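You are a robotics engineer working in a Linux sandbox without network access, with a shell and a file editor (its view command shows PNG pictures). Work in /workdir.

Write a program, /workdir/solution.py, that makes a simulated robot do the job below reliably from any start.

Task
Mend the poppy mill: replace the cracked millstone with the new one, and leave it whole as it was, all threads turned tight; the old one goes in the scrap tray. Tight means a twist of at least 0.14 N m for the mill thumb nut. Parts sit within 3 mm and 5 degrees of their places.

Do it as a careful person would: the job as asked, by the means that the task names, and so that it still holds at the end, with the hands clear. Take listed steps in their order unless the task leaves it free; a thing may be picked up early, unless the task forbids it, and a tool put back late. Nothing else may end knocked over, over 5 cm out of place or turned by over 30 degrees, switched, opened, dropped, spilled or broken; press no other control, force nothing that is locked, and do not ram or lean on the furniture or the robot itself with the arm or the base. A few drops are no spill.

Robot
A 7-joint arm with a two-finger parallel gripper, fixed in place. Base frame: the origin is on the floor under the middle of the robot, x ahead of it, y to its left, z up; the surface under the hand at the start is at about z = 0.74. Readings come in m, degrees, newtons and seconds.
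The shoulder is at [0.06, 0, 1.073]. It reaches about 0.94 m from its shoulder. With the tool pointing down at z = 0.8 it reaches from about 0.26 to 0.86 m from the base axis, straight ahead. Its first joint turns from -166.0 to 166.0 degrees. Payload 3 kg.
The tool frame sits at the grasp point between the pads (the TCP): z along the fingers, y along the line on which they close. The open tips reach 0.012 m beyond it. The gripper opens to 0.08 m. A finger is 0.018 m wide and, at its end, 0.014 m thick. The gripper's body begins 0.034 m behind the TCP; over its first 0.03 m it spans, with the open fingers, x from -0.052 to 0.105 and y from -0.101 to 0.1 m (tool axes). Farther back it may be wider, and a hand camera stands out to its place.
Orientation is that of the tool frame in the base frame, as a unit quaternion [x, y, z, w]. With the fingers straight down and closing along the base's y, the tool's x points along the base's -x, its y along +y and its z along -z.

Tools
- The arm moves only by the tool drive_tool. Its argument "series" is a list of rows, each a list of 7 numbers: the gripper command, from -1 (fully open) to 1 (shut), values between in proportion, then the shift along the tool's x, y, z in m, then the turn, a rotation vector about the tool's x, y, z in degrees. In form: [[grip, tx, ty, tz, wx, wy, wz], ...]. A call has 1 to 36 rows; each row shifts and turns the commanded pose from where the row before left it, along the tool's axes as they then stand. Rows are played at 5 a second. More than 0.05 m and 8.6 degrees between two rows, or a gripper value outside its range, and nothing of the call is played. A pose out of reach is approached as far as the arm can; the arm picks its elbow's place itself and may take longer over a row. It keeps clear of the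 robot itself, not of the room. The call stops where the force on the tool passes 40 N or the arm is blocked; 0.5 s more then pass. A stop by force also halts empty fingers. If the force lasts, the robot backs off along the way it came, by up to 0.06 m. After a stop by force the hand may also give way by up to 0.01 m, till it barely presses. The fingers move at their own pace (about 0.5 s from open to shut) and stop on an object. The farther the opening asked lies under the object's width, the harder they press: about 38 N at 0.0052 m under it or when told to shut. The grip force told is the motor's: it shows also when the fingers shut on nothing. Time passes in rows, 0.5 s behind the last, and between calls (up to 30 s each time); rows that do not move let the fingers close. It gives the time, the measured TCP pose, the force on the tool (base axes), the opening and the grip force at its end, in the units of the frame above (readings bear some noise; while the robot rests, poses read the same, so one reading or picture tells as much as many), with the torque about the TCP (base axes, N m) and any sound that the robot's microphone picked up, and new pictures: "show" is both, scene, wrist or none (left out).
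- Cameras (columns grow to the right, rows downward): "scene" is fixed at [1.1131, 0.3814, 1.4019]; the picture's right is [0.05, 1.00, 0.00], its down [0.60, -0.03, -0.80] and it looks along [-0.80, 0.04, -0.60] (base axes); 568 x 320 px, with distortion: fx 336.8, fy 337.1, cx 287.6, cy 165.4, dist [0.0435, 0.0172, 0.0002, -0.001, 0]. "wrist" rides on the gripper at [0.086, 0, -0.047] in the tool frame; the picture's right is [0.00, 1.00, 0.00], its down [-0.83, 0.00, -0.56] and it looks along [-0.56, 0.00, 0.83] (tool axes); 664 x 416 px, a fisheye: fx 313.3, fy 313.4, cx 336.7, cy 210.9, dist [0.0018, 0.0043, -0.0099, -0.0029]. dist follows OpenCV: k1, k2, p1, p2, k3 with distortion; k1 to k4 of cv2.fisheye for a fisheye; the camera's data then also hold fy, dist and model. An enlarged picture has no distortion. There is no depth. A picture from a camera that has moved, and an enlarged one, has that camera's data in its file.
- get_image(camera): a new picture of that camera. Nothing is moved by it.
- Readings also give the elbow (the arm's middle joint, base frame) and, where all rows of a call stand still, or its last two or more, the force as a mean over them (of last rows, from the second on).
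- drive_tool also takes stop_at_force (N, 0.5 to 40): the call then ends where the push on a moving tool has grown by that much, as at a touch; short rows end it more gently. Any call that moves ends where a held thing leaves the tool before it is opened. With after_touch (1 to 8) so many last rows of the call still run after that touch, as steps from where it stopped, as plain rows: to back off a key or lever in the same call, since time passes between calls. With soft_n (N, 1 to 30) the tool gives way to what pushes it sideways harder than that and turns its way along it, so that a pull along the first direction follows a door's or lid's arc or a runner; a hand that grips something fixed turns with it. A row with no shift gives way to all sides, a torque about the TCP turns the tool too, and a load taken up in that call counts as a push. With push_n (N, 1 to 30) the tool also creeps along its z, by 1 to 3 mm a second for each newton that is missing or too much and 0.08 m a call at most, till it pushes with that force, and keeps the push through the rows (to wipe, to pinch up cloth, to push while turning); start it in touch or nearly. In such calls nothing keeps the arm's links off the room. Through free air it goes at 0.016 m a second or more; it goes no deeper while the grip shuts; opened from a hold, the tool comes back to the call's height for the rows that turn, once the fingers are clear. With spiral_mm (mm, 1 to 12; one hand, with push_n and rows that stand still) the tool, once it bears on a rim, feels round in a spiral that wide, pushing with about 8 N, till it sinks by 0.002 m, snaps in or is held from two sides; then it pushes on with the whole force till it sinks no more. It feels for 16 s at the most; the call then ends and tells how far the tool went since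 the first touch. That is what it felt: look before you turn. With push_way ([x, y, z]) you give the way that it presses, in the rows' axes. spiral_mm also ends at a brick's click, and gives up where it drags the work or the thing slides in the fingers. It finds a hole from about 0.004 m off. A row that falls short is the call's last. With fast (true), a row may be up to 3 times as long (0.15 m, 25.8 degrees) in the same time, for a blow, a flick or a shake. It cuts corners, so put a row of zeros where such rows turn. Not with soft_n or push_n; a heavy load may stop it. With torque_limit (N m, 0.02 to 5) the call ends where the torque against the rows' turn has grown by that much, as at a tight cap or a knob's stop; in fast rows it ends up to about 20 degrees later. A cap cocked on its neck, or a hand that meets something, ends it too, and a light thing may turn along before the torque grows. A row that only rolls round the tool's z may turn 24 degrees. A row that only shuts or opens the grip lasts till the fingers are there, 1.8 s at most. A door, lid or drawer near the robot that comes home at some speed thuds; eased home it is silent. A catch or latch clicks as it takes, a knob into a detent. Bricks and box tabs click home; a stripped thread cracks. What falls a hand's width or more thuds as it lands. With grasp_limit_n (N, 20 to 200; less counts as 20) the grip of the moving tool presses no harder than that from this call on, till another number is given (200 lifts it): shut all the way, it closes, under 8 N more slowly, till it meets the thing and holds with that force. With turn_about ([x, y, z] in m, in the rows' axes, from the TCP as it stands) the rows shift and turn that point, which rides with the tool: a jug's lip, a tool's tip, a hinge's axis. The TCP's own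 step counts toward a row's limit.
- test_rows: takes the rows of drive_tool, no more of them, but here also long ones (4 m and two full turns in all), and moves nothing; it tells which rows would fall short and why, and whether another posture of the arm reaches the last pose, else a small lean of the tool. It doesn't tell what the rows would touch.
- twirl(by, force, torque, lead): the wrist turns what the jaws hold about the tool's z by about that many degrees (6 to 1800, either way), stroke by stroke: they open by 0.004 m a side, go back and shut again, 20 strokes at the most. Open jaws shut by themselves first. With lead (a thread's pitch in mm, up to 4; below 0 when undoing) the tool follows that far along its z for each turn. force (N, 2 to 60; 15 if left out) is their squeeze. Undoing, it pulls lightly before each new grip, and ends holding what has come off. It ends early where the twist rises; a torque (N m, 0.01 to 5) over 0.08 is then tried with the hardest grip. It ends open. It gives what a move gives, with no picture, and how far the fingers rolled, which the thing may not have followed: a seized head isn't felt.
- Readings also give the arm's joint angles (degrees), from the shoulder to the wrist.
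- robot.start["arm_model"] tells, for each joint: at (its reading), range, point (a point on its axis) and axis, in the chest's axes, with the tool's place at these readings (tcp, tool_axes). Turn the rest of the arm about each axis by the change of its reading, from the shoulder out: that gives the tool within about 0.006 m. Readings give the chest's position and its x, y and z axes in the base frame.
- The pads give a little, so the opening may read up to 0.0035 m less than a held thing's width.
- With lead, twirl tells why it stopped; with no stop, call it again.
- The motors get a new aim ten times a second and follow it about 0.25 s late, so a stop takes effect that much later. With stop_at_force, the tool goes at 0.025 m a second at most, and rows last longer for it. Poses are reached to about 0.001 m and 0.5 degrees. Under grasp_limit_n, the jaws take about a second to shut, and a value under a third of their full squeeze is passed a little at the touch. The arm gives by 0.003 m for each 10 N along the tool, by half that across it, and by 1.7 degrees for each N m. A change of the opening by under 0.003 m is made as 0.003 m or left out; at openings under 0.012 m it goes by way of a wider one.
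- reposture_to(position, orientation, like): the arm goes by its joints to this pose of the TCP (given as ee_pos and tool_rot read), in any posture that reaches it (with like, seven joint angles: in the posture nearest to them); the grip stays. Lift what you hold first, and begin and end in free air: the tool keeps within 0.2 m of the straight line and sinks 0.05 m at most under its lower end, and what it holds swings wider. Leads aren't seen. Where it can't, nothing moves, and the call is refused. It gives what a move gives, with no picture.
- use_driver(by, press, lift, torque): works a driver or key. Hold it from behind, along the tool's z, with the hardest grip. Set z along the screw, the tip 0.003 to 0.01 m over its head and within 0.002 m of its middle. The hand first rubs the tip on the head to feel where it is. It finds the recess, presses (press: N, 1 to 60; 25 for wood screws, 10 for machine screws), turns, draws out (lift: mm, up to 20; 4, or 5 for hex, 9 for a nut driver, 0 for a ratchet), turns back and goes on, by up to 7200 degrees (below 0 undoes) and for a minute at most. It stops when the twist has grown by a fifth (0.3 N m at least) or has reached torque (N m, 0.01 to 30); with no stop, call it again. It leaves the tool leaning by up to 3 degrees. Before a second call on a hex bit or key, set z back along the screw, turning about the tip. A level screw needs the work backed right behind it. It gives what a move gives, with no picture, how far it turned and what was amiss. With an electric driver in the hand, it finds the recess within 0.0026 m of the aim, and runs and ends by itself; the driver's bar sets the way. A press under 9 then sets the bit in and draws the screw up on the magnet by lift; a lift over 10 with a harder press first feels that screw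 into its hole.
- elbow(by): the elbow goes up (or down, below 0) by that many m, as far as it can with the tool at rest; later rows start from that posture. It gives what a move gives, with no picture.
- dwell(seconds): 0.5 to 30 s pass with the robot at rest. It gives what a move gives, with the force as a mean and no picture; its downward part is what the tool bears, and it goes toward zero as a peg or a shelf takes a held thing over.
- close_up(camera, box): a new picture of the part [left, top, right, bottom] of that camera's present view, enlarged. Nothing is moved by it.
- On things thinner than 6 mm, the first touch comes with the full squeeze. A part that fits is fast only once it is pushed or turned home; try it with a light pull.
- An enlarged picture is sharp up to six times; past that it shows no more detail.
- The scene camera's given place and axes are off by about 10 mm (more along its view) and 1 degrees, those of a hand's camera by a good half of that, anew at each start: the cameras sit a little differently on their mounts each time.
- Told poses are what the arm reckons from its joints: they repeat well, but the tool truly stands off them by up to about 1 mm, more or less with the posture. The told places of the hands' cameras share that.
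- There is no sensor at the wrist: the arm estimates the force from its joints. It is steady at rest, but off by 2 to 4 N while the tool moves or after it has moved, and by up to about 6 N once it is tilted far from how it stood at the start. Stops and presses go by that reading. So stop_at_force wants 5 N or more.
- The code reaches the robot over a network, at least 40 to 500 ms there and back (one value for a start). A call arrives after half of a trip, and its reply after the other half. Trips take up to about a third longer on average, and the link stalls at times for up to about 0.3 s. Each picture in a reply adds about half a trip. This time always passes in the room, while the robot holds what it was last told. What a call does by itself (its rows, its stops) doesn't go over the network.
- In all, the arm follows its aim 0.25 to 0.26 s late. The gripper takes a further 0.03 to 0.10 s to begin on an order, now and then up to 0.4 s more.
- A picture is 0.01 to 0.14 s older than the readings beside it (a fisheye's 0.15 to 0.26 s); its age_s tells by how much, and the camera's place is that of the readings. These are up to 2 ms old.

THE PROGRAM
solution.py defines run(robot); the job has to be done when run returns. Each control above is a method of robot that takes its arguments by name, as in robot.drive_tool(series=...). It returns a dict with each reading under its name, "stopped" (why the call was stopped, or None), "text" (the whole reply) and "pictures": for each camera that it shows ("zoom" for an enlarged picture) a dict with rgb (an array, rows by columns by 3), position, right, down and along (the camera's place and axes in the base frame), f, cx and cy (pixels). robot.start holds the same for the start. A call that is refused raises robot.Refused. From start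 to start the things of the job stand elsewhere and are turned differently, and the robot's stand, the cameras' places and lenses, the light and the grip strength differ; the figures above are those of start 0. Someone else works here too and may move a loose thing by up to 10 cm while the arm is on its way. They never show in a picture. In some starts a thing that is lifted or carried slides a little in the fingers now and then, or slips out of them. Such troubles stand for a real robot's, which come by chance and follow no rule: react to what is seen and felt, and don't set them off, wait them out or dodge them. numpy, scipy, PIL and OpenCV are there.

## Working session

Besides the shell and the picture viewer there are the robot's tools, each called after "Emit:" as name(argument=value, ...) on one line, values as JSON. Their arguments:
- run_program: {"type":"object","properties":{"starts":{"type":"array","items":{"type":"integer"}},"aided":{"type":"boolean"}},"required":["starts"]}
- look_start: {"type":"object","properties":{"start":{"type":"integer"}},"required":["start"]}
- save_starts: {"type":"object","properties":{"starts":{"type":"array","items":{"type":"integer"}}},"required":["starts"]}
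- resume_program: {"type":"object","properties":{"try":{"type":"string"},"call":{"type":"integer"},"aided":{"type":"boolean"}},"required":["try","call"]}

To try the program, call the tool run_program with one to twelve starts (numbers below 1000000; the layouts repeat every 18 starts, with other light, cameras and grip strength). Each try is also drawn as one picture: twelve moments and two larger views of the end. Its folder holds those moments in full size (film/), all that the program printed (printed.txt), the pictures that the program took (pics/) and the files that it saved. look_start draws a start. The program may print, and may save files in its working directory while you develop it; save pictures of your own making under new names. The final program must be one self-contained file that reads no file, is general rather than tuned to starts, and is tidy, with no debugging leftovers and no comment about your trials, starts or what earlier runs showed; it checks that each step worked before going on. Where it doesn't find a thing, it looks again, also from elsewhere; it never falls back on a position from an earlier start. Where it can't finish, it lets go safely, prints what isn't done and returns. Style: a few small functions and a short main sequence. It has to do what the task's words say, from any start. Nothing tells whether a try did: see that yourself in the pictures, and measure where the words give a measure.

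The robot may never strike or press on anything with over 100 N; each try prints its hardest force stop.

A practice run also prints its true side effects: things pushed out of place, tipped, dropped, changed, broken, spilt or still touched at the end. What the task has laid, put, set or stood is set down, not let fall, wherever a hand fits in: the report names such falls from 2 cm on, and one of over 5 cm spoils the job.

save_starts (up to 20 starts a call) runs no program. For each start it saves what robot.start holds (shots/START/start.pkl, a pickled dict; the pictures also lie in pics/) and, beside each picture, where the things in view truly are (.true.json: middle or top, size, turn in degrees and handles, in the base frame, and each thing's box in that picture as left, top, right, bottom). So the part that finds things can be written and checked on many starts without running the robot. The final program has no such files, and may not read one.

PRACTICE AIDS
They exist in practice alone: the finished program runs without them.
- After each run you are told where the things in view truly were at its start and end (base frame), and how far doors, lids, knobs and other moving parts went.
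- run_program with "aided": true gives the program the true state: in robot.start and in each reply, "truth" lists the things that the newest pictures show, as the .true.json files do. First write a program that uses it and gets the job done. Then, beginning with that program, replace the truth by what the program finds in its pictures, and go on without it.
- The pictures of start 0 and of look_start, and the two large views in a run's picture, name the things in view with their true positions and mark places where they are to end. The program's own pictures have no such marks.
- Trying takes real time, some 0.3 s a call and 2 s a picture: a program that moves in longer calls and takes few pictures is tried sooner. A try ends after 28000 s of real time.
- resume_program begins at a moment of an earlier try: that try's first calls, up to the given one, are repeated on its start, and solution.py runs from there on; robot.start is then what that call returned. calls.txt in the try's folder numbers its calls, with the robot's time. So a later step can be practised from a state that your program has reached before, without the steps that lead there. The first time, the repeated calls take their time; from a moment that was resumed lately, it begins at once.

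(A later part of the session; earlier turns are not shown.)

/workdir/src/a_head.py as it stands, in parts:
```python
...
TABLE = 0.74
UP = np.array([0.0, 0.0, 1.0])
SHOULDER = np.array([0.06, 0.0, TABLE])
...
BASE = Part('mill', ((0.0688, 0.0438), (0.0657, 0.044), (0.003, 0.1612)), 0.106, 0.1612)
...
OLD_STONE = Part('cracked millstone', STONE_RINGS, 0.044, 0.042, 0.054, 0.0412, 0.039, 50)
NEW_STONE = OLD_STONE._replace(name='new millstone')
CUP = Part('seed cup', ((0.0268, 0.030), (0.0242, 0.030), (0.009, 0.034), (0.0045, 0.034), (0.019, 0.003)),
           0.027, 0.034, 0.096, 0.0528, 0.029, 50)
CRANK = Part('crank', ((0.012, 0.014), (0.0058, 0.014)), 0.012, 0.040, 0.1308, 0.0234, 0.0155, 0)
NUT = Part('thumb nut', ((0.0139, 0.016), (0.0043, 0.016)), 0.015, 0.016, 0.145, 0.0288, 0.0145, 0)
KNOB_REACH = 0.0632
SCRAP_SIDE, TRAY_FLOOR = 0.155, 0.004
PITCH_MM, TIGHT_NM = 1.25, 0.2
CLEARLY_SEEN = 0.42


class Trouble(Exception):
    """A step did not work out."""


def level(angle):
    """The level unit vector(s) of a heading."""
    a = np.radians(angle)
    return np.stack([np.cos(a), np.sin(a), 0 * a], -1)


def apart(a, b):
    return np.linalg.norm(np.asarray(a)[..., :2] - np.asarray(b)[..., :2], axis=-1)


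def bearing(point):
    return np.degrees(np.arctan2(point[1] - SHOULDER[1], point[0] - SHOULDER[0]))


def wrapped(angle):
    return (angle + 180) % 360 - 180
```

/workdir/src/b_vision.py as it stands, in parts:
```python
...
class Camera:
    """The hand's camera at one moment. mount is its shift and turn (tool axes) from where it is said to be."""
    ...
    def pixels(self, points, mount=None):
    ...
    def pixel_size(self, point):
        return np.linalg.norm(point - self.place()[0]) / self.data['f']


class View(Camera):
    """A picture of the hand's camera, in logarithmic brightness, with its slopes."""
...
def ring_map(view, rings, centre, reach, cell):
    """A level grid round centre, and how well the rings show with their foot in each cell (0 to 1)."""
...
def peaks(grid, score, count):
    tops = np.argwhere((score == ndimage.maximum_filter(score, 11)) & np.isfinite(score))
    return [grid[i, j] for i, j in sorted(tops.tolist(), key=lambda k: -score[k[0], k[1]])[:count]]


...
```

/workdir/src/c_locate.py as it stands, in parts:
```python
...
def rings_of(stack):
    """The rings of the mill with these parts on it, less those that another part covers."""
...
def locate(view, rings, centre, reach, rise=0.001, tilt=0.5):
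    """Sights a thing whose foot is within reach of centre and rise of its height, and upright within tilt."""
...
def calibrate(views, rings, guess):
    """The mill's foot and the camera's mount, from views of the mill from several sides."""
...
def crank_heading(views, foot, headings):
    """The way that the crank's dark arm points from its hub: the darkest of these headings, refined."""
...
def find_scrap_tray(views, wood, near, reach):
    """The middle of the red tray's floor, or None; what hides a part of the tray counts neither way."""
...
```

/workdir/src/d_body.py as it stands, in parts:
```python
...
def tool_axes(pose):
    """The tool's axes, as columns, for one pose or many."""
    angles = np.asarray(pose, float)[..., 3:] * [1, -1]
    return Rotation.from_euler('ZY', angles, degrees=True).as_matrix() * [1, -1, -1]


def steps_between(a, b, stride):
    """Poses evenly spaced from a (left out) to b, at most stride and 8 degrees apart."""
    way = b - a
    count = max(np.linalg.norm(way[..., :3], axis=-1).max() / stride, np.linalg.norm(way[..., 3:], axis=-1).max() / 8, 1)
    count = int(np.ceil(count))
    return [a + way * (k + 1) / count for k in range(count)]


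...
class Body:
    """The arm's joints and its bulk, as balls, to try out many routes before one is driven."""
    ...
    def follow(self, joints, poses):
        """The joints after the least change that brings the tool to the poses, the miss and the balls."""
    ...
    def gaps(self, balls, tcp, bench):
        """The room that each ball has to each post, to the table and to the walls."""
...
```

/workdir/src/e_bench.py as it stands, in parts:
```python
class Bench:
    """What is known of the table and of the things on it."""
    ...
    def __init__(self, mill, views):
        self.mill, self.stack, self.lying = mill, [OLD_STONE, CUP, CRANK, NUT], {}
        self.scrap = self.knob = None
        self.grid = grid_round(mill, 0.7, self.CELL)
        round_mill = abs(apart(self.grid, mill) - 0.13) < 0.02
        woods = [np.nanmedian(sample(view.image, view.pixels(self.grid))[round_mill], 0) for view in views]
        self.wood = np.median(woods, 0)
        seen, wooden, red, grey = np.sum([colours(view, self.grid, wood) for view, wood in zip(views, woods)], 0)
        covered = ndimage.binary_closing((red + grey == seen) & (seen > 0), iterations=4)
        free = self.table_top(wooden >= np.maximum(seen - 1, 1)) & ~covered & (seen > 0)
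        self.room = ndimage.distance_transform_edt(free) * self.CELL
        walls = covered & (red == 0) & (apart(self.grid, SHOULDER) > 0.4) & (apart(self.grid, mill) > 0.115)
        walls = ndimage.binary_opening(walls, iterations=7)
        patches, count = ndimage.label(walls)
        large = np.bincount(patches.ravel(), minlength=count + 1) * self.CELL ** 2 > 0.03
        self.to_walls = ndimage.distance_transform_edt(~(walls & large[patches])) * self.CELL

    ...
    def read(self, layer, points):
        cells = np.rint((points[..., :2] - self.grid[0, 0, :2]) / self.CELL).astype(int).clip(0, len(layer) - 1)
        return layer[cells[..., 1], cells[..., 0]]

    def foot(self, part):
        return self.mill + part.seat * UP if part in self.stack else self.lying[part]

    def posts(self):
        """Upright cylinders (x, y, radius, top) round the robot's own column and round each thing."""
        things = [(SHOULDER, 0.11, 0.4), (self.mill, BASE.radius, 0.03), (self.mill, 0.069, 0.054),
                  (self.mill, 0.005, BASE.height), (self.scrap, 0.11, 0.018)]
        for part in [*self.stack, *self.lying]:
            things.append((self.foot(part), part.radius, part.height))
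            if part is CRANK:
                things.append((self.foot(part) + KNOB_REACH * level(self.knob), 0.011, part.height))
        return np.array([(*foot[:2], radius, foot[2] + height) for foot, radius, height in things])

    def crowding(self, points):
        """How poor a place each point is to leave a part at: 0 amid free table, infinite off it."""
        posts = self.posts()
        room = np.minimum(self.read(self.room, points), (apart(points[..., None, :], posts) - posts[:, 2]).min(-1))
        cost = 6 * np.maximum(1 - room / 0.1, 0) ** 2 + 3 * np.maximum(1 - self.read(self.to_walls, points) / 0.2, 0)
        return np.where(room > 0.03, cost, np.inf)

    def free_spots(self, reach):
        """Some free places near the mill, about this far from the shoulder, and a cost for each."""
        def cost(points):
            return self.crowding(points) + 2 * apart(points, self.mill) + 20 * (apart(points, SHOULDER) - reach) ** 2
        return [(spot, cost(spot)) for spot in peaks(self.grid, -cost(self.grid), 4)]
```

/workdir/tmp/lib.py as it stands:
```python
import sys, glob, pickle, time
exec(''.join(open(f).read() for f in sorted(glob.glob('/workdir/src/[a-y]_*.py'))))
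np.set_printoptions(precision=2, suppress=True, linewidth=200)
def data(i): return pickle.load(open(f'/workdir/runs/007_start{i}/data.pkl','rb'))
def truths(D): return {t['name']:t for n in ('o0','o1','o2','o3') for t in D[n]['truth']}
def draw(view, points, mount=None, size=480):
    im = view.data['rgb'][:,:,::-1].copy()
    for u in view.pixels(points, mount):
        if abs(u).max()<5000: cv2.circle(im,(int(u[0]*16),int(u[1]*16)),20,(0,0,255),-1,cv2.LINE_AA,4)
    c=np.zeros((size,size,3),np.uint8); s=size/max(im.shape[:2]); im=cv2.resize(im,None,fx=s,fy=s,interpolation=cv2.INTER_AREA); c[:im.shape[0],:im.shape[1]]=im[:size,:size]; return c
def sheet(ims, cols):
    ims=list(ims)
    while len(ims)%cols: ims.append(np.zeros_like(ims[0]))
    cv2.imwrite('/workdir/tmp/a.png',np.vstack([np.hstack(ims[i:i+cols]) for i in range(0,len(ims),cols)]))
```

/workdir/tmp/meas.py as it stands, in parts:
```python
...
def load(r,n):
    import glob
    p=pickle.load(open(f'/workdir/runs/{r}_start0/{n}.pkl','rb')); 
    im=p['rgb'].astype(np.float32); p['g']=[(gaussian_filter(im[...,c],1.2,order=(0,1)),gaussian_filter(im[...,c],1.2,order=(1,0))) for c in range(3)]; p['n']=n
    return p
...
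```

View /workdir/tmp/a.png

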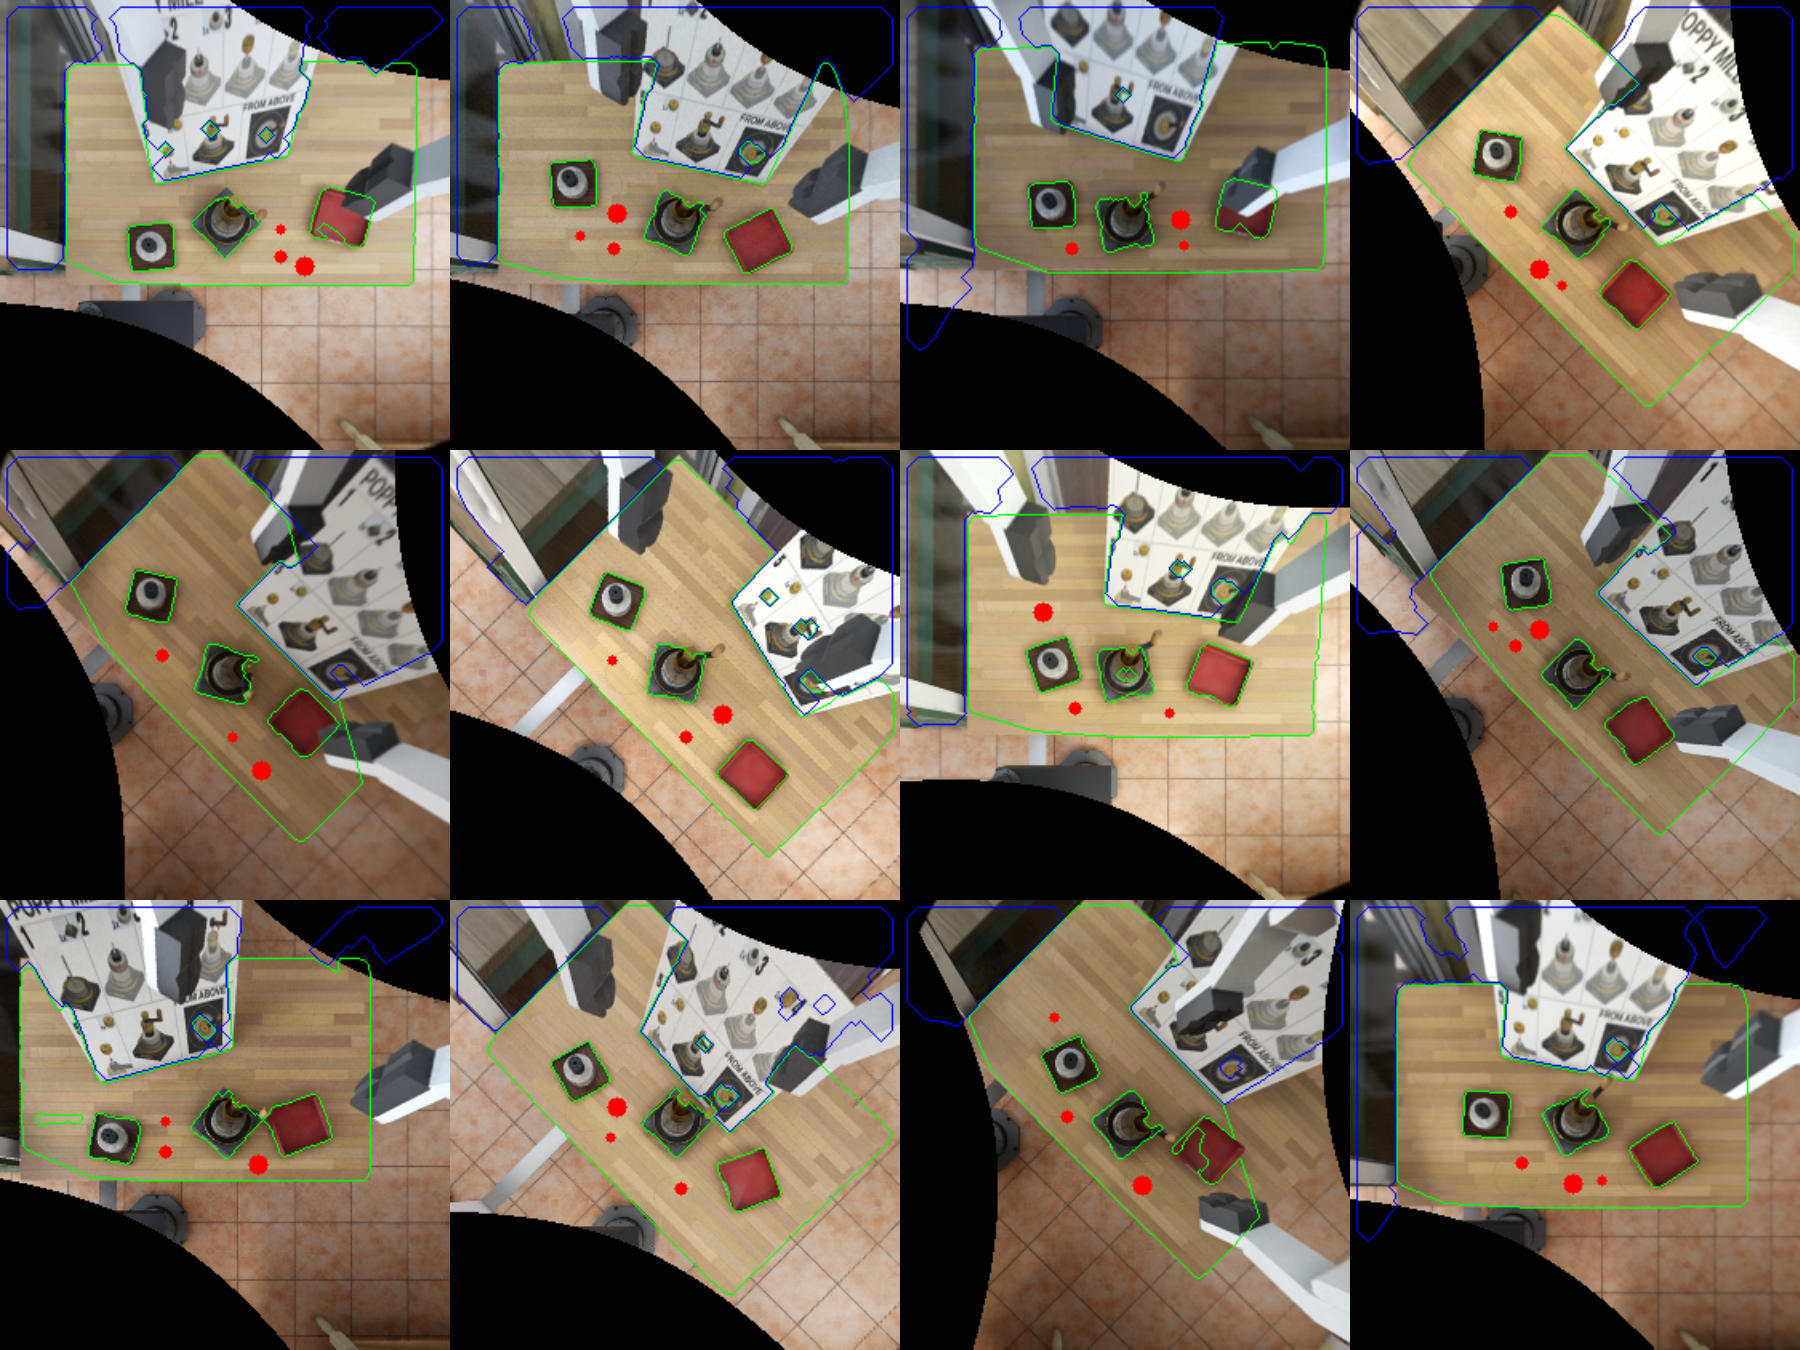

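```bash
cd /workdir/src && python - <<'EOF'
s=open('e_bench.py').read()
s=s.replace('''        self.mill, self.stack, self.lying = mill, [OLD_STONE, CUP, CRANK, NUT], {}
        self.scrap = self.knob = None
''','''        self.mill, self.stack = mill, list(WHOLE_MILL)
        self.feet = {part: mill + part.seat * UP for part in self.stack}
        self.scrap = self.knob = None
''')
s=s.replace('''    def foot(self, part):
        return self.mill + part.seat * UP if part in self.stack else self.lying[part]
''','''    def move_mill(self, foot):
        self.mill = np.array([*foot[:2], self.mill[2]])
        for part in self.stack:
            self.feet[part] = np.array([*foot[:2], self.feet[part][2]])
''')
s=s.replace('''        for part in [*self.stack, *self.lying]:
            things.append((self.foot(part), part.radius, part.height))
            if part is CRANK:
                things.append((self.foot(part) + KNOB_REACH * level(self.knob), 0.011, part.height))
''','''        things += [(foot, part.radius, part.height) for part, foot in self.feet.items()]
        if CRANK in self.feet:
            things.append((self.feet[CRANK] + KNOB_REACH * level(self.knob), 0.011, CRANK.height))
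''')
s=s.replace('''        room = np.minimum(self.read(self.room, points), (apart(points[..., None, :], posts) - posts[:, 2]).min(-1))
''','''        to_posts = apart(points[..., None, :], posts) - np.maximum(posts[:, 2], 0.04)
        room = np.minimum(self.read(self.room, points), to_posts.min(-1))
''')
open('e_bench.py','w').write(s)
s=open('a_head.py').read()
s=s.replace("KNOB_REACH = 0.0632","WHOLE_MILL = (OLD_STONE, CUP, CRANK, NUT)\nKNOB_REACH = 0.0632")
s=s.replace("CLEARLY_SEEN = 0.42\n","CLEARLY_SEEN = 0.42\nCARRY, TRAVEL = TABLE + BASE.height + 0.02, TABLE + 0.23\n")
open('a_head.py','w').write(s)
EOF
cat > f_arm.py <<'EOF'

# ---------------------------------------------------------------- moving

def at_height(pose, z):
    return np.array([*pose[:2], z, *pose[3:]])


class Arm:
    """Drives the arm, keeps its last readings and takes pictures."""

    def __init__(self, robot):
        self.robot, self.body = robot, Body(robot.start)
        self.grip, self.held, self.mount = -1.0, None, np.zeros(6)
        self.note(robot.start, 0)
        lens = robot.start['pictures']['wrist']
        self.lens = {**lens, **{k: self.tool.T @ lens[k] for k in ('right', 'down', 'along')},
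                     'position': self.tool.T @ (lens['position'] - self.pose[:3])}

    def note(self, reply, near_heading):
        """Takes over the readings of a reply and returns why the call was stopped, if it was."""
        self.tool = Rotation.from_quat(reply['tool_rot']).as_matrix()
        heading = np.degrees(np.arctan2(self.tool[0, 1], -self.tool[1, 1]))
        lean = np.degrees(np.arctan2(self.tool[:, 2] @ level(heading), -self.tool[2, 2]))
        self.pose = np.array([*reply['ee_pos'], near_heading + wrapped(heading - near_heading), lean])
        self.joints, self.gap = reply['joint angles'], reply['finger_gap']
        return reply.get('stopped') or ''

    def call(self, control, **arguments):
        return self.note(getattr(self.robot, control)(**arguments), self.pose[3])

    def still(self, count):
        return [[self.grip, 0, 0, 0, 0, 0, 0]] * count

    def drive(self, goal, stride=0.04, **limits):
        """One straight move; returns why it was stopped, if it was."""
        rows, place, axes = [], self.pose[:3], self.tool
        for pose in steps_between(self.pose, goal, stride):
            turn = Rotation.from_matrix(axes.T @ tool_axes(pose)).as_rotvec(degrees=True)
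            rows.append([self.grip, *(axes.T @ (pose[:3] - place)).tolist(), *turn.tolist()])
            place, axes = pose[:3], tool_axes(pose)
        rows += self.still(2)
        for first in range(0, len(rows), 36):
            stopped = self.note(self.robot.drive_tool(series=rows[first:first + 36], **limits), goal[3])
            self.check_hold()
            if stopped:
                break
        return stopped

    def check_hold(self):
        if self.held and self.gap < self.held.width - 0.004:
            part, self.held = self.held, None
            raise Slipped(part, self.pose[:3])

    def go(self, *goals):
        """Moves through free air."""
        for goal in goals:
            if np.linalg.norm(goal[:3] - self.pose[:3]) > 0.003 or abs(goal - self.pose).max() > 1:
                stopped = self.drive(goal, 0.025 if self.held else 0.04)
                if np.linalg.norm(goal[:3] - self.pose[:3]) > 0.01 or abs(goal - self.pose).max() > 4:
                    raise Trouble(f'the arm did not get there ({stopped})')

    def settle(self, goal):
        """Takes out what is left of the way to a pose."""
        for _ in range(4):
            if apart(goal, self.pose) < 0.0003 and abs(goal[2] - self.pose[2]) < 0.001 and abs(goal - self.pose).max() < 0.5:
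                break
            self.drive(goal, 0.01)

    def feel(self, goal, force):
        """Moves slowly till it touches something; tells whether it did."""
        return bool(self.drive(goal, 0.004, stop_at_force=force))

    def search_hole(self):
        """Presses down and feels round till what is held sinks over the spindle."""
        self.call('drive_tool', series=self.still(5), push_n=10, push_way=(-self.tool[2]).tolist(), spiral_mm=4)
        self.check_hold()

    def open(self, width):
        self.held, self.grip = None, max(1 - width / 0.04, -1.0)
        if abs(self.gap - width) > 0.003:
            self.call('drive_tool', series=self.still(2))

    def shut(self, part):
        self.grip = 1.0
        self.call('drive_tool', series=self.still(2))
        if abs(self.gap - part.width) > 0.003:
            raise Trouble(f'the fingers did not close on the {part.name}')
        self.held = part

    def picture(self):
        return View(self.robot.get_image(camera='wrist')['pictures']['wrist'], self.tool, self.mount)

    def close_up(self, point, reach):
        """An enlarged picture of what lies within reach of a point."""
        camera, point = Camera(self.lens, np.eye(3), self.mount), self.tool.T @ (point - self.pose[:3])
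        size = np.array(self.lens['rgb'].shape[1::-1]) - 1
        half = int(np.clip(reach / camera.pixel_size(point), 56, size.min() // 2))
        middle = np.clip(camera.pixels(point), half, size - half).astype(int)
        reply = self.robot.close_up(camera='wrist', box=[*(middle - half).tolist(), *(middle + half).tolist()])
        return View(reply['pictures']['zoom'], self.tool, self.mount)

    def sight(self, rings, near, reach=0.012, rise=0.001, tilt=0.5):
        """A sighting of these rings in a close-up round a place, or None."""
        middle = np.mean([height for _, height in rings if _ > max(rings)[0] / 3])
        view = self.close_up(near + middle * UP, 1.25 * max(rings)[0] + reach + 0.004)
        seen = locate(view, rings, near, reach, rise, tilt)
        return seen if seen.share > CLEARLY_SEEN else None

    def scan(self, rings, near, reach, rise=0.001, tilt=0.5):
        """Sightings of these rings at the likeliest places of the whole picture."""
        view = self.picture()
        cell = np.clip(max(rings)[0] / 12, 0.0015, 0.003)
        for spot in peaks(*ring_map(view, rings, near, reach, cell), 4):
            seen = self.sight(rings, spot, 0.015, rise, tilt)
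            if seen:
                yield seen

EOF
python - <<'EOF'
s=open('/workdir/src/a_head.py').read()
s=s.replace('''    """A step did not work out."""
''','''    """A step did not work out."""


class Slipped(Trouble):
    """A part has left the fingers at this place."""

    def __init__(self, part, place):
        super().__init__(f'the {part.name} slipped out of the fingers')
        self.part, self.place = part, place
''')
open('/workdir/src/a_head.py','w').write(s)
EOF
cat > g_job.py <<'EOF'

# ---------------------------------------------------------------- the job

def grip_pose(part, foot, heading):
    return np.array([*(foot + part.hold * UP), heading, part.lean])


def lookout(direction, reach):
    """A pose high over the table, from which the hand's camera sees much of it."""
    return np.array([*(SHOULDER + reach * level(direction))[:2], TABLE + 0.48, direction + 180, 15])


class Job:
    def __init__(self, robot):
        self.arm, self.bench, self.knob_home = Arm(robot), None, None
        self.in_hand = None

    # -- finding things

    def go_round(self, pose):
        """Goes to a pose in free air, turning the wrist the way that its joint allows."""
        here = self.arm.pose
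        turns = np.round((here[3] - bearing(here) - 225) / 360) - np.round((pose[3] - bearing(pose) - 225) / 360)
        self.arm.go(pose + [0, 0, 0, 360 * turns, 0])

    def find_mill(self):
        start = bearing(self.arm.pose)
        for aside, reach in ((0, 0.4), (0, 0.5), (-35, 0.35), (35, 0.35), (-70, 0.35), (70, 0.35)):
            self.go_round(lookout(start + aside, reach))
            below = np.array([*self.arm.pose[:2], TABLE])
            for seen in self.arm.scan(rings_of(WHOLE_MILL), below, 0.7, rise=0.015, tilt=1.5):
                return seen.foot
        raise Trouble('the mill is not found')

    def lookouts(self, mill):
        """Goes to the lookouts beside and before the mill, one after the other."""
        first = 24 if bearing(self.arm.pose) > bearing(mill) else -24
        for aside in (first, -first, 0):
            self.go_round(lookout(bearing(mill) + aside, min(apart(mill, SHOULDER) - 0.14, 0.6)))
            yield

    def survey(self):
        """Finds the mill, learns how the camera sits, and maps the table."""
        arm = self.arm
        arm.open(0.08)
        mill = self.find_mill()
        overviews = [arm.picture() for _ in self.lookouts(mill)]
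        mill, views = self.find_mill(), []
        for turn, lean, height in ((180, 0, 0.26), (100, 0, 0.21), (200, 0, 0.21), (290, 0, 0.21), (290, 45, 0.23)):
            self.go_round(np.array([*mill[:2], TABLE + height, bearing(mill) + turn, lean]))
            arm.call('dwell', seconds=0.5)
            views.append(arm.close_up(np.array([*mill[:2], TABLE + 0.08]), 0.095))
        mill, arm.mount[:] = calibrate(views, rings_of(WHOLE_MILL), mill)
        bench = Bench(mill, overviews)
        bench.knob = self.knob_home = crank_heading(views, bench.feet[CRANK], np.arange(0, 360, 2.0))
        bench.scrap = find_scrap_tray(overviews, bench.wood, mill, 0.65)
        if bench.scrap is None:
            raise Trouble('the scrap tray is not found')
        grid, score = ring_map(overviews[-1], NEW_STONE.rings[:2], mill + TRAY_FLOOR * UP, 0.65, 0.003)
        bench.feet[NEW_STONE] = peaks(grid, score * (apart(grid, mill) > 0.1), 1)[0]
        self.bench = bench

    def see_mill(self, without=None):
        """Looks where the mill stands now; tells whether it was seen."""
        bench, rings = self.bench, rings_of([part for part in self.bench.stack if part is not without])
        seen = self.arm.sight(rings, bench.mill) or next(self.arm.scan(rings, bench.mill, 0.15), None)
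        if seen:
            bench.move_mill(seen.foot)
        return bool(seen)

    def see_part(self, part, reach):
        """Looks for a part at its last place and within reach of it; tells whether it was seen."""
        arm, bench = self.arm, self.bench
        if part in bench.stack:
            seen = self.see_mill(without=part) and arm.sight(part.rings, bench.feet[part], 0.004, 0.012, 4)
            if seen:
                bench.feet[part] = np.array([*bench.mill[:2], seen.foot[2]])
        else:
            near = np.array([*bench.feet[part][:2], TABLE + TRAY_FLOOR / 2])
            seen = arm.sight(part.rings, near, rise=0.003) or next(
                (seen for seen in arm.scan(part.rings, near, reach, 0.003) if not self.taken(seen.foot, part)), None)
            if seen:
                bench.feet[part] = seen.foot
        if seen and part is CRANK:
            foot = bench.feet[CRANK]
            headings = bench.knob + np.arange(-20, 21, 2.0) * (1 if part in bench.stack else 9)
            bench.knob = crank_heading([arm.close_up(foot + 0.02 * UP, 0.085)], foot, headings)
        return bool(seen)

    def taken(self, foot, part):
        """Whether another part is known to lie there."""
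        return any(apart(foot, place) < 0.03 for other, place in self.bench.feet.items() if other is not part)

    def search(self, part):
        """Looks for a part from farther off."""
        self.rest()
        if not self.see_part(part, 0.3) and not any(self.see_part(part, 0.7) for _ in self.lookouts(self.bench.mill)):
            raise Trouble(f'the {part.name} is not found')

    def see_held(self, part):
        """Measures how the part sits in the fingers: its foot and its axis, in the tool's axes."""
        arm = self.arm
        seen = arm.sight(part.rings, arm.pose[:3] - part.hold * UP, 0.01, 0.008, 4)
        if not seen:
            raise Trouble(f'the {part.name} is not seen in the fingers')
        self.in_hand = arm.tool.T @ (seen.foot - arm.pose[:3]), arm.tool.T @ seen.axis

    # -- choosing routes

    def ranked(self, options):
        """The routes of the options (cost, poses) that can be driven from here, the best first."""
        routes = np.array([[self.arm.pose, *poses] for _, poses in options])
        costs = self.arm.body.costs(self.arm.joints, routes, self.bench) + [cost for cost, _ in options]
        if not np.isfinite(costs).any():
            raise Trouble('the arm has no free way there')
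        return [routes[k, 1:] for k in np.argsort(costs) if np.isfinite(costs[k])]

    def ways_to_part(self, part):
        """Options of up, across, hovering, gripping and lifting."""
        here, foot = self.arm.pose, self.bench.feet[part]
        if part is CRANK:
            best, offs = self.bench.knob + 180, np.arange(-24, 25, 8)
        elif part is NUT and part in self.bench.stack:
            best, offs = bearing(foot) + 150, np.arange(-40, 41, 20)
        else:
            best, offs = here[3], np.arange(-180, 180, 12)
        hover = CARRY + part.hold if part in self.bench.stack else foot[2] + part.hold + 0.06
        options = []
        for off in offs:
            for heading in here[3] + wrapped(best + off - here[3]) + np.array([-360, 0, 360]):
                if abs(heading - here[3]) < 330:
                    grip = grip_pose(part, foot, heading)
                    poses = [at_height(here, max(here[2], TRAVEL)), at_height(grip, TRAVEL), at_height(grip, hover),
                             grip, at_height(grip, CARRY + part.hold)]
                    options.append((abs(off) / 30 * (part is CRANK), poses))
        return options

    def ways_to_goal(self, part, goal, heading, knob):
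        """Options of a halt to look from, hovering and setting down, for a part held at this heading."""
        bench, turns, asides = self.bench, np.arange(-160, 161, 20), [None]
        if goal == 'table':
            spots = bench.free_spots(0.58 if part.lean else 0.48)
        elif goal == 'scrap':
            spots = [(bench.scrap - short * level(bearing(bench.scrap)), 50 * short) for short in (0, 0.018)]
        else:
            spots = [(bench.mill + part.seat * UP, 0)]
            if part is CRANK:
                turns = wrapped(self.knob_home - knob) + np.array([-360, 0, 360])
            elif part.lean:
                asides = [-65, 65]
        options = []
        for spot, cost in spots:
            for turn in turns:
                down, extra = grip_pose(part, spot, heading + turn), 0
                if part is CRANK and goal == 'table':
                    extra = bench.crowding(spot + KNOB_REACH * level(knob + turn)) / 2
                elif part is NUT and goal == 'mill':
                    extra = (wrapped(down[3] - bearing(spot) - 290) / 90) ** 2
                over = at_height(down, CARRY + part.hold)
                for aside in asides:
                    halt = over if aside is None else over - [*(0.14 * level(down[3] + aside)), 0, 0]
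                    options.append((cost + extra, [halt, over, down]))
        return options

    def rest(self):
        """Goes up, and over the mill with the hand upright and the elbow high."""
        arm, mill = self.arm, self.bench.mill
        spot = SHOULDER + min(apart(mill, SHOULDER), 0.6) * level(bearing(mill))
        up = at_height(arm.pose, max(arm.pose[2], TRAVEL))
        options = [(0, [up, np.array([*spot[:2], TABLE + 0.28, arm.pose[3] + turn, 0])]) for turn in range(-180, 181, 20)]
        arm.go(*self.ranked(options)[0])
        if abs(arm.joints[2]) > 10:
            arm.call('elbow', by=0.2)

    # -- handling parts

    def reach_for(self, part, goal):
        """Brings the open fingers round the part, at a heading that also suits its goal."""
        arm, bench = self.arm, self.bench
        for _ in range(4):
            route = self.ranked([(cost, [*way, *poses]) for way in self.ranked(self.ways_to_part(part))[:6]
                                 for cost, poses in self.ways_to_goal(part, goal, way[-1][3], bench.knob)])[0]
            arm.open(part.width + 0.022)
            arm.go(*route[:3])
            knob = bench.knob
            if not self.see_part(part, 0.16):
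                self.search(part)
            elif apart(bench.feet[part], route[3]) < 0.015 and abs(wrapped(bench.knob - knob)) < 6:
                grip = grip_pose(part, bench.feet[part], route[3][3])
                arm.settle(at_height(grip, route[2][2]))
                if arm.feel(grip, 10) and arm.pose[2] > grip[2] + 0.003:
                    raise Trouble(f'the fingers met something above the {part.name}')
                return arm.settle(grip)
        raise Trouble(f'the {part.name} is not where it was seen')

    def unscrew(self):
        for _ in range(6):
            if 'come off' in self.arm.call('twirl', by=-900, force=20, lead=-PITCH_MM):
                return
            self.arm.call('elbow', by=0.2)
        raise Trouble('the thumb nut does not come off')

    def pick(self, part, goal):
        arm, bench = self.arm, self.bench
        self.reach_for(part, goal)
        arm.shut(part)
        self.knob_in_hand = bench.knob - arm.pose[3]
        up = at_height(arm.pose, CARRY + part.hold)
        del bench.feet[part]
        if part in bench.stack:
            if part is NUT:
                self.unscrew()
                arm.shut(part)
            bench.stack.remove(part)
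            up[3] = arm.pose[3]
            if arm.feel(up, 20):
                raise Trouble(f'the {part.name} sticks on the spindle')
        arm.go(up)

    def pose_for_held(self, foot, heading):
        """The pose at which the held part stands upright with its foot there."""
        offset, axis = self.in_hand
        pose = np.array([0, 0, 0, heading, np.degrees(np.arctan2(axis[0], -axis[2]))])
        pose[:3] = foot - tool_axes(pose) @ offset
        return pose

    def held_foot(self):
        return self.arm.pose[:3] + self.arm.tool @ self.in_hand[0]

    def carry(self, part, goal):
        """Brings the held part to the halt before its goal; returns the rest of the route."""
        arm = self.arm
        route = self.ranked(self.ways_to_goal(part, goal, arm.pose[3], arm.pose[3] + self.knob_in_hand))[0]
        arm.go(route[0])
        return route[1:]

    def let_go(self, part):
        """Opens the fingers and rises till the part can be seen."""
        arm, bench = self.arm, self.bench
        bench.feet[part] = self.held_foot()
        if part is CRANK:
            bench.knob = arm.pose[3] + self.knob_in_hand
        arm.open(part.width + 0.022)
        up = at_height(arm.pose, CARRY + part.hold if part in bench.stack else arm.pose[2] + 0.06)
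        if arm.feel(up, 15):
            raise Trouble(f'the hand is caught on the {part.name}')

    def set_down(self, part, goal):
        """Stands the held part on a free spot of the table, or in the scrap tray."""
        arm, bench = self.arm, self.bench
        for _ in range(3):
            over, down = self.carry(part, goal)
            arm.go(at_height(down, down[2] + 0.055))
            if goal == 'table':
                break
            was, bench.scrap = bench.scrap, self.see_scrap()
            if apart(was, bench.scrap) < 0.015:
                break
            arm.go(over)
        self.see_held(part)
        foot = down[:3] - part.hold * UP
        pose = self.pose_for_held(foot, down[3])
        arm.settle(at_height(pose, arm.pose[2]))
        for force in (6, 9):
            arm.feel(at_height(pose, pose[2] - 0.01), force)
            if self.held_foot()[2] < foot[2] + 0.004:
                break
        else:
            raise Trouble(f'the {part.name} met something on its way down')
        self.let_go(part)
        if not self.see_part(part, 0.16):
            raise Trouble(f'the {part.name} is not seen where it was set down')

    def see_scrap(self):
        middle = find_scrap_tray([self.arm.picture()], self.bench.wood, self.bench.scrap, 0.14)
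        if middle is None:
            raise Trouble('the scrap tray is not seen')
        return middle

    def put_on(self, part):
        """Threads the held part on the spindle and guides it down to its seat, the nut to its thread."""
        arm, bench = self.arm, self.bench
        over, _ = self.carry(part, 'mill')
        if not self.see_mill():
            raise Trouble('the mill is not seen')
        arm.go(np.array([*bench.mill[:2], *over[2:]]))
        self.see_held(part)
        tip = bench.mill + BASE.height * UP
        seat = tip[2] - 0.004 if part is NUT else bench.mill[2] + part.seat
        arm.settle(self.pose_for_held(tip + 0.003 * UP, over[3]))
        for force in (8, 12, 16):
            arm.feel(at_height(arm.pose, arm.pose[2] + seat - 0.006 - self.held_foot()[2]), force)
            if self.held_foot()[2] < seat + 0.002:
                break
            arm.search_hole()
        if abs(self.held_foot()[2] - seat) > 0.004:
            raise Trouble(f'the {part.name} does not go on the spindle')
        bench.stack.append(part)
        if part is NUT:
            self.screw_on()
        self.let_go(part)
        if not self.see_part(part, 0) or abs(bench.feet[part][2] - bench.mill[2] - part.seat) > 0.002:
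            raise Trouble(f'the {part.name} is not on its seat')

    def screw_on(self):
        self.arm.held = None
        for _ in range(6):
            if self.arm.call('twirl', by=900, force=20, lead=PITCH_MM, torque=TIGHT_NM):
                return
            self.arm.call('elbow', by=0.2)
        raise Trouble('the thumb nut does not come tight')

    def transfer(self, part, goal):
        self.rest()
        self.pick(part, goal)
        if goal == 'mill':
            self.put_on(part)
        else:
            self.set_down(part, goal)


STEPS = ((NUT, 'table'), (CRANK, 'table'), (CUP, 'table'), (OLD_STONE, 'scrap'),
         (NEW_STONE, 'mill'), (CUP, 'mill'), (CRANK, 'mill'), (NUT, 'mill'))


def run(robot):
    job = Job(robot)
    job.survey()
    for part, goal in STEPS:
        job.transfer(part, goal)
    job.rest()
EOF
cd ../tmp && cat > t10.py <<'EOF'
# offline walk through the planner on the saved layouts
from lib import *
BB=pickle.load(open('benches.pkl','rb')); L=pickle.load(open('layouts.pkl','rb'))
class R: pass
def sim(i):
    r=R(); r.start=pickle.load(open(f'/workdir/shots/{i}/start.pkl','rb')); job=Job(r); arm=job.arm
    b=Bench.__new__(Bench); b.__dict__.update(BB[i]); b.stack=list(WHOLE_MILL); b.feet={p:b.mill+p.seat*UP for p in b.stack}
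    b.feet[NEW_STONE]=np.array([*L[i]['new millstone']['centre'][:2],0.744]); job.bench=b; job.knob_home=b.knob
    st={}
    def go(*goals):
        for g in goals:
            q=np.radians(arm.joints)[None]
            for p in steps_between(arm.pose,g,0.02):
                q,miss,balls=arm.body.follow(q,p[None]); gp=arm.body.gaps(balls,p[None],b)[0]
                st['room']=min(st.get('room',999),np.degrees(np.minimum(q-arm.body.limits[0],arm.body.limits[1]-q)).min()); st['gap']=min(st.get('gap',9),gp[:,:-1].min()); st['wall']=min(st.get('wall',9),gp[:,-1].min())
            arm.pose=g.copy(); arm.joints=np.degrees(q[0])
    def call(name,**k):
        q=np.radians(arm.joints)[None]
        for _ in range(60):
            q[0,2]*=0.9; q[0,4]*=0.9; q=arm.body.follow(q,arm.pose[None])[0]
        arm.joints=np.degrees(q[0])
    arm.go=go; arm.call=call
    job.go_round(lookout(bearing(b.mill),0.45)); job.go_round(np.array([*b.mill[:2],.95,bearing(b.mill)+290,0])); job.go_round(np.array([*b.mill[:2],.97,bearing(b.mill)+290,45]))
    out=[]
    for part,goal in STEPS:
        st.clear(); t0=time.time()
        try:
            job.rest()
            route=job.ranked([(c,[*w,*p]) for w in job.ranked(job.ways_to_part(part))[:6] for c,p in job.ways_to_goal(part,goal,w[-1][3],b.knob)])[0]
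            go(*route[:5]); del b.feet[part]; kh=b.knob-arm.pose[3]
            if part in b.stack: b.stack.remove(part)
            r2=job.ranked(job.ways_to_goal(part,goal,arm.pose[3],arm.pose[3]+kh))[0]; go(*r2)
            b.feet[part]=r2[-1][:3]-part.hold*UP
            if part is CRANK: b.knob=arm.pose[3]+kh
            if goal=='mill': b.stack.append(part)
            out.append(f"{(route[3][3]-bearing(route[3]))%360:3.0f}>{(r2[-1][3]-bearing(r2[-1]))%360:3.0f} j{st['room']:2.0f} g{st['gap']*1000:2.0f} w{min(st['wall']*1000,99):2.0f}")
        except Trouble as t: out.append(f'FAIL {part.name} {t}'); break
    print(i,' | '.join(out),round(time.time()-t0,1),flush=True)
for i in map(int,sys.argv[1:]): sim(i)
EOF
(python t10.py 0 1 2 3 4 5 > o1.txt 2>&1 &) ; time python t10.py 6 7 8 9 10 11 > o2.txt 2>&1; sleep 8; cat o1.txt o2.txt
```

```text
0 110>131 j35 g35 w49 | 104>247 j36 g24 w49 | 104> 56 j40 g40 w54 |  72> 98 j23 g44 w99 |  77>104 j20 g44 w56 |  52> 20 j22 g42 w99 | 239> 96 j24 g23 w99 | 117>296 j35 g30 w49 0.4
1 130>111 j32 g35 w99 | 135>140 j30 g24 w94 |  91> 25 j15 g32 w89 |  91>111 j15 g37 w99 |  35> 67 j23 g41 w99 |  21> 27 j14 g35 w99 | 100> 95 j24 g25 w92 | 149>327 j32 g30 w99 0.4
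2 130>154 j25 g28 w99 | 166>245 j25 g25 w99 | 286>317 j19 g36 w46 | 298>322 j18 g44 w46 | 310>334 j23 g38 w48 | 317>346 j18 g42 w46 | 245>166 j20 g25 w99 | 150>306 j25 g23 w99 0.4
3 150>135 j22 g35 w82 | 163>142 j22 g23 w93 | 123> 66 j17 g36 w55 |  83>104 j17 g40 w93 |  49> 83 j22 g44 w74 |  62> 59 j15 g38 w93 | 126>147 j18 g23 w93 | 156>331 j22 g23 w93 0.4
4 110>134 j28 g29 w99 |  83>142 j24 g23 w99 |  75> 24 j41 g38 w83 |  59> 75 j23 g44 w60 |  46> 79 j19 g44 w99 |  48> 79 j20 g42 w48 | 150> 91 j18 g24 w99 | 135>291 j28 g19 w99 0.4
5 110> 92 j34 g37 w99 | 150>187 j34 g24 w99 | 134> 25 j32 g41 w41 |  94>129 j25 g44 w99 |  73> 94 j32 g44 w99 |  89>118 j31 g39 w67 | 195>158 j42 g25 w67 | 128>286 j53 g26 w99 0.4
6 130>153 j18 g35 w99 | 120>134 j18 g24 w99 | 112> 32 j25 g39 w91 |  92>117 j24 g43 w99 |  44> 68 j31 g43 w99 |  36> 36 j24 g38 w99 | 126>112 j32 g25 w99 | 154>332 j18 g24 w99 0.4
7 130>113 j43 g35 w99 | 114>224 j43 g24 w26 | 302>334 j22 g31 w26 | 318>336 j24 g42 w99 | 303>330 j32 g44 w45 | 334>342 j23 g31 w99 | 224>114 j34 g24 w24 | 144>302 j43 g22 w99 0.4
8 130>134 j24 g33 w96 |  85>126 j24 g24 w55 | 133> 83 j23 g42 w63 |  93>109 j25 g44 w99 |  56> 93 j23 g44 w99 |  75> 45 j30 g41 w99 | 126> 85 j22 g24 w55 | 153>309 j22 g25 w99 0.4
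9 110> 91 j30 g33 w65 | 112> 85 j21 g25 w65 |  44> 91 j21 g36 w40 |  60> 88 j22 g44 w44 |  40> 68 j18 g44 w35 | 135> 68 j25 g42 w33 |  85>112 j21 g25 w33 | 141>300 j35 g27 w65 0.4
10 170>125 j32 g32 w99 | 124>188 j21 g24 w57 | 140> 96 j21 g41 w53 |  44> 31 j11 g44 w99 |  62> 84 j11 g44 w99 | 100> 84 j24 g42 w99 | 180>116 j21 g25 w61 | 182>348 j32 g27 w99 0.4
11 150>137 j22 g35 w99 | 138>297 j22 g25 w99 | 278>304 j15 g36 w43 | 302>327 j15 g44 w43 | 274>302 j22 g38 w43 | 208>262 j41 g42 w42 | 297>138 j35 g25 w44 | 161>314 j22 g23 w99 0.4
real	0m37.398s
user	0m35.835s
sys	0m0.754s
```

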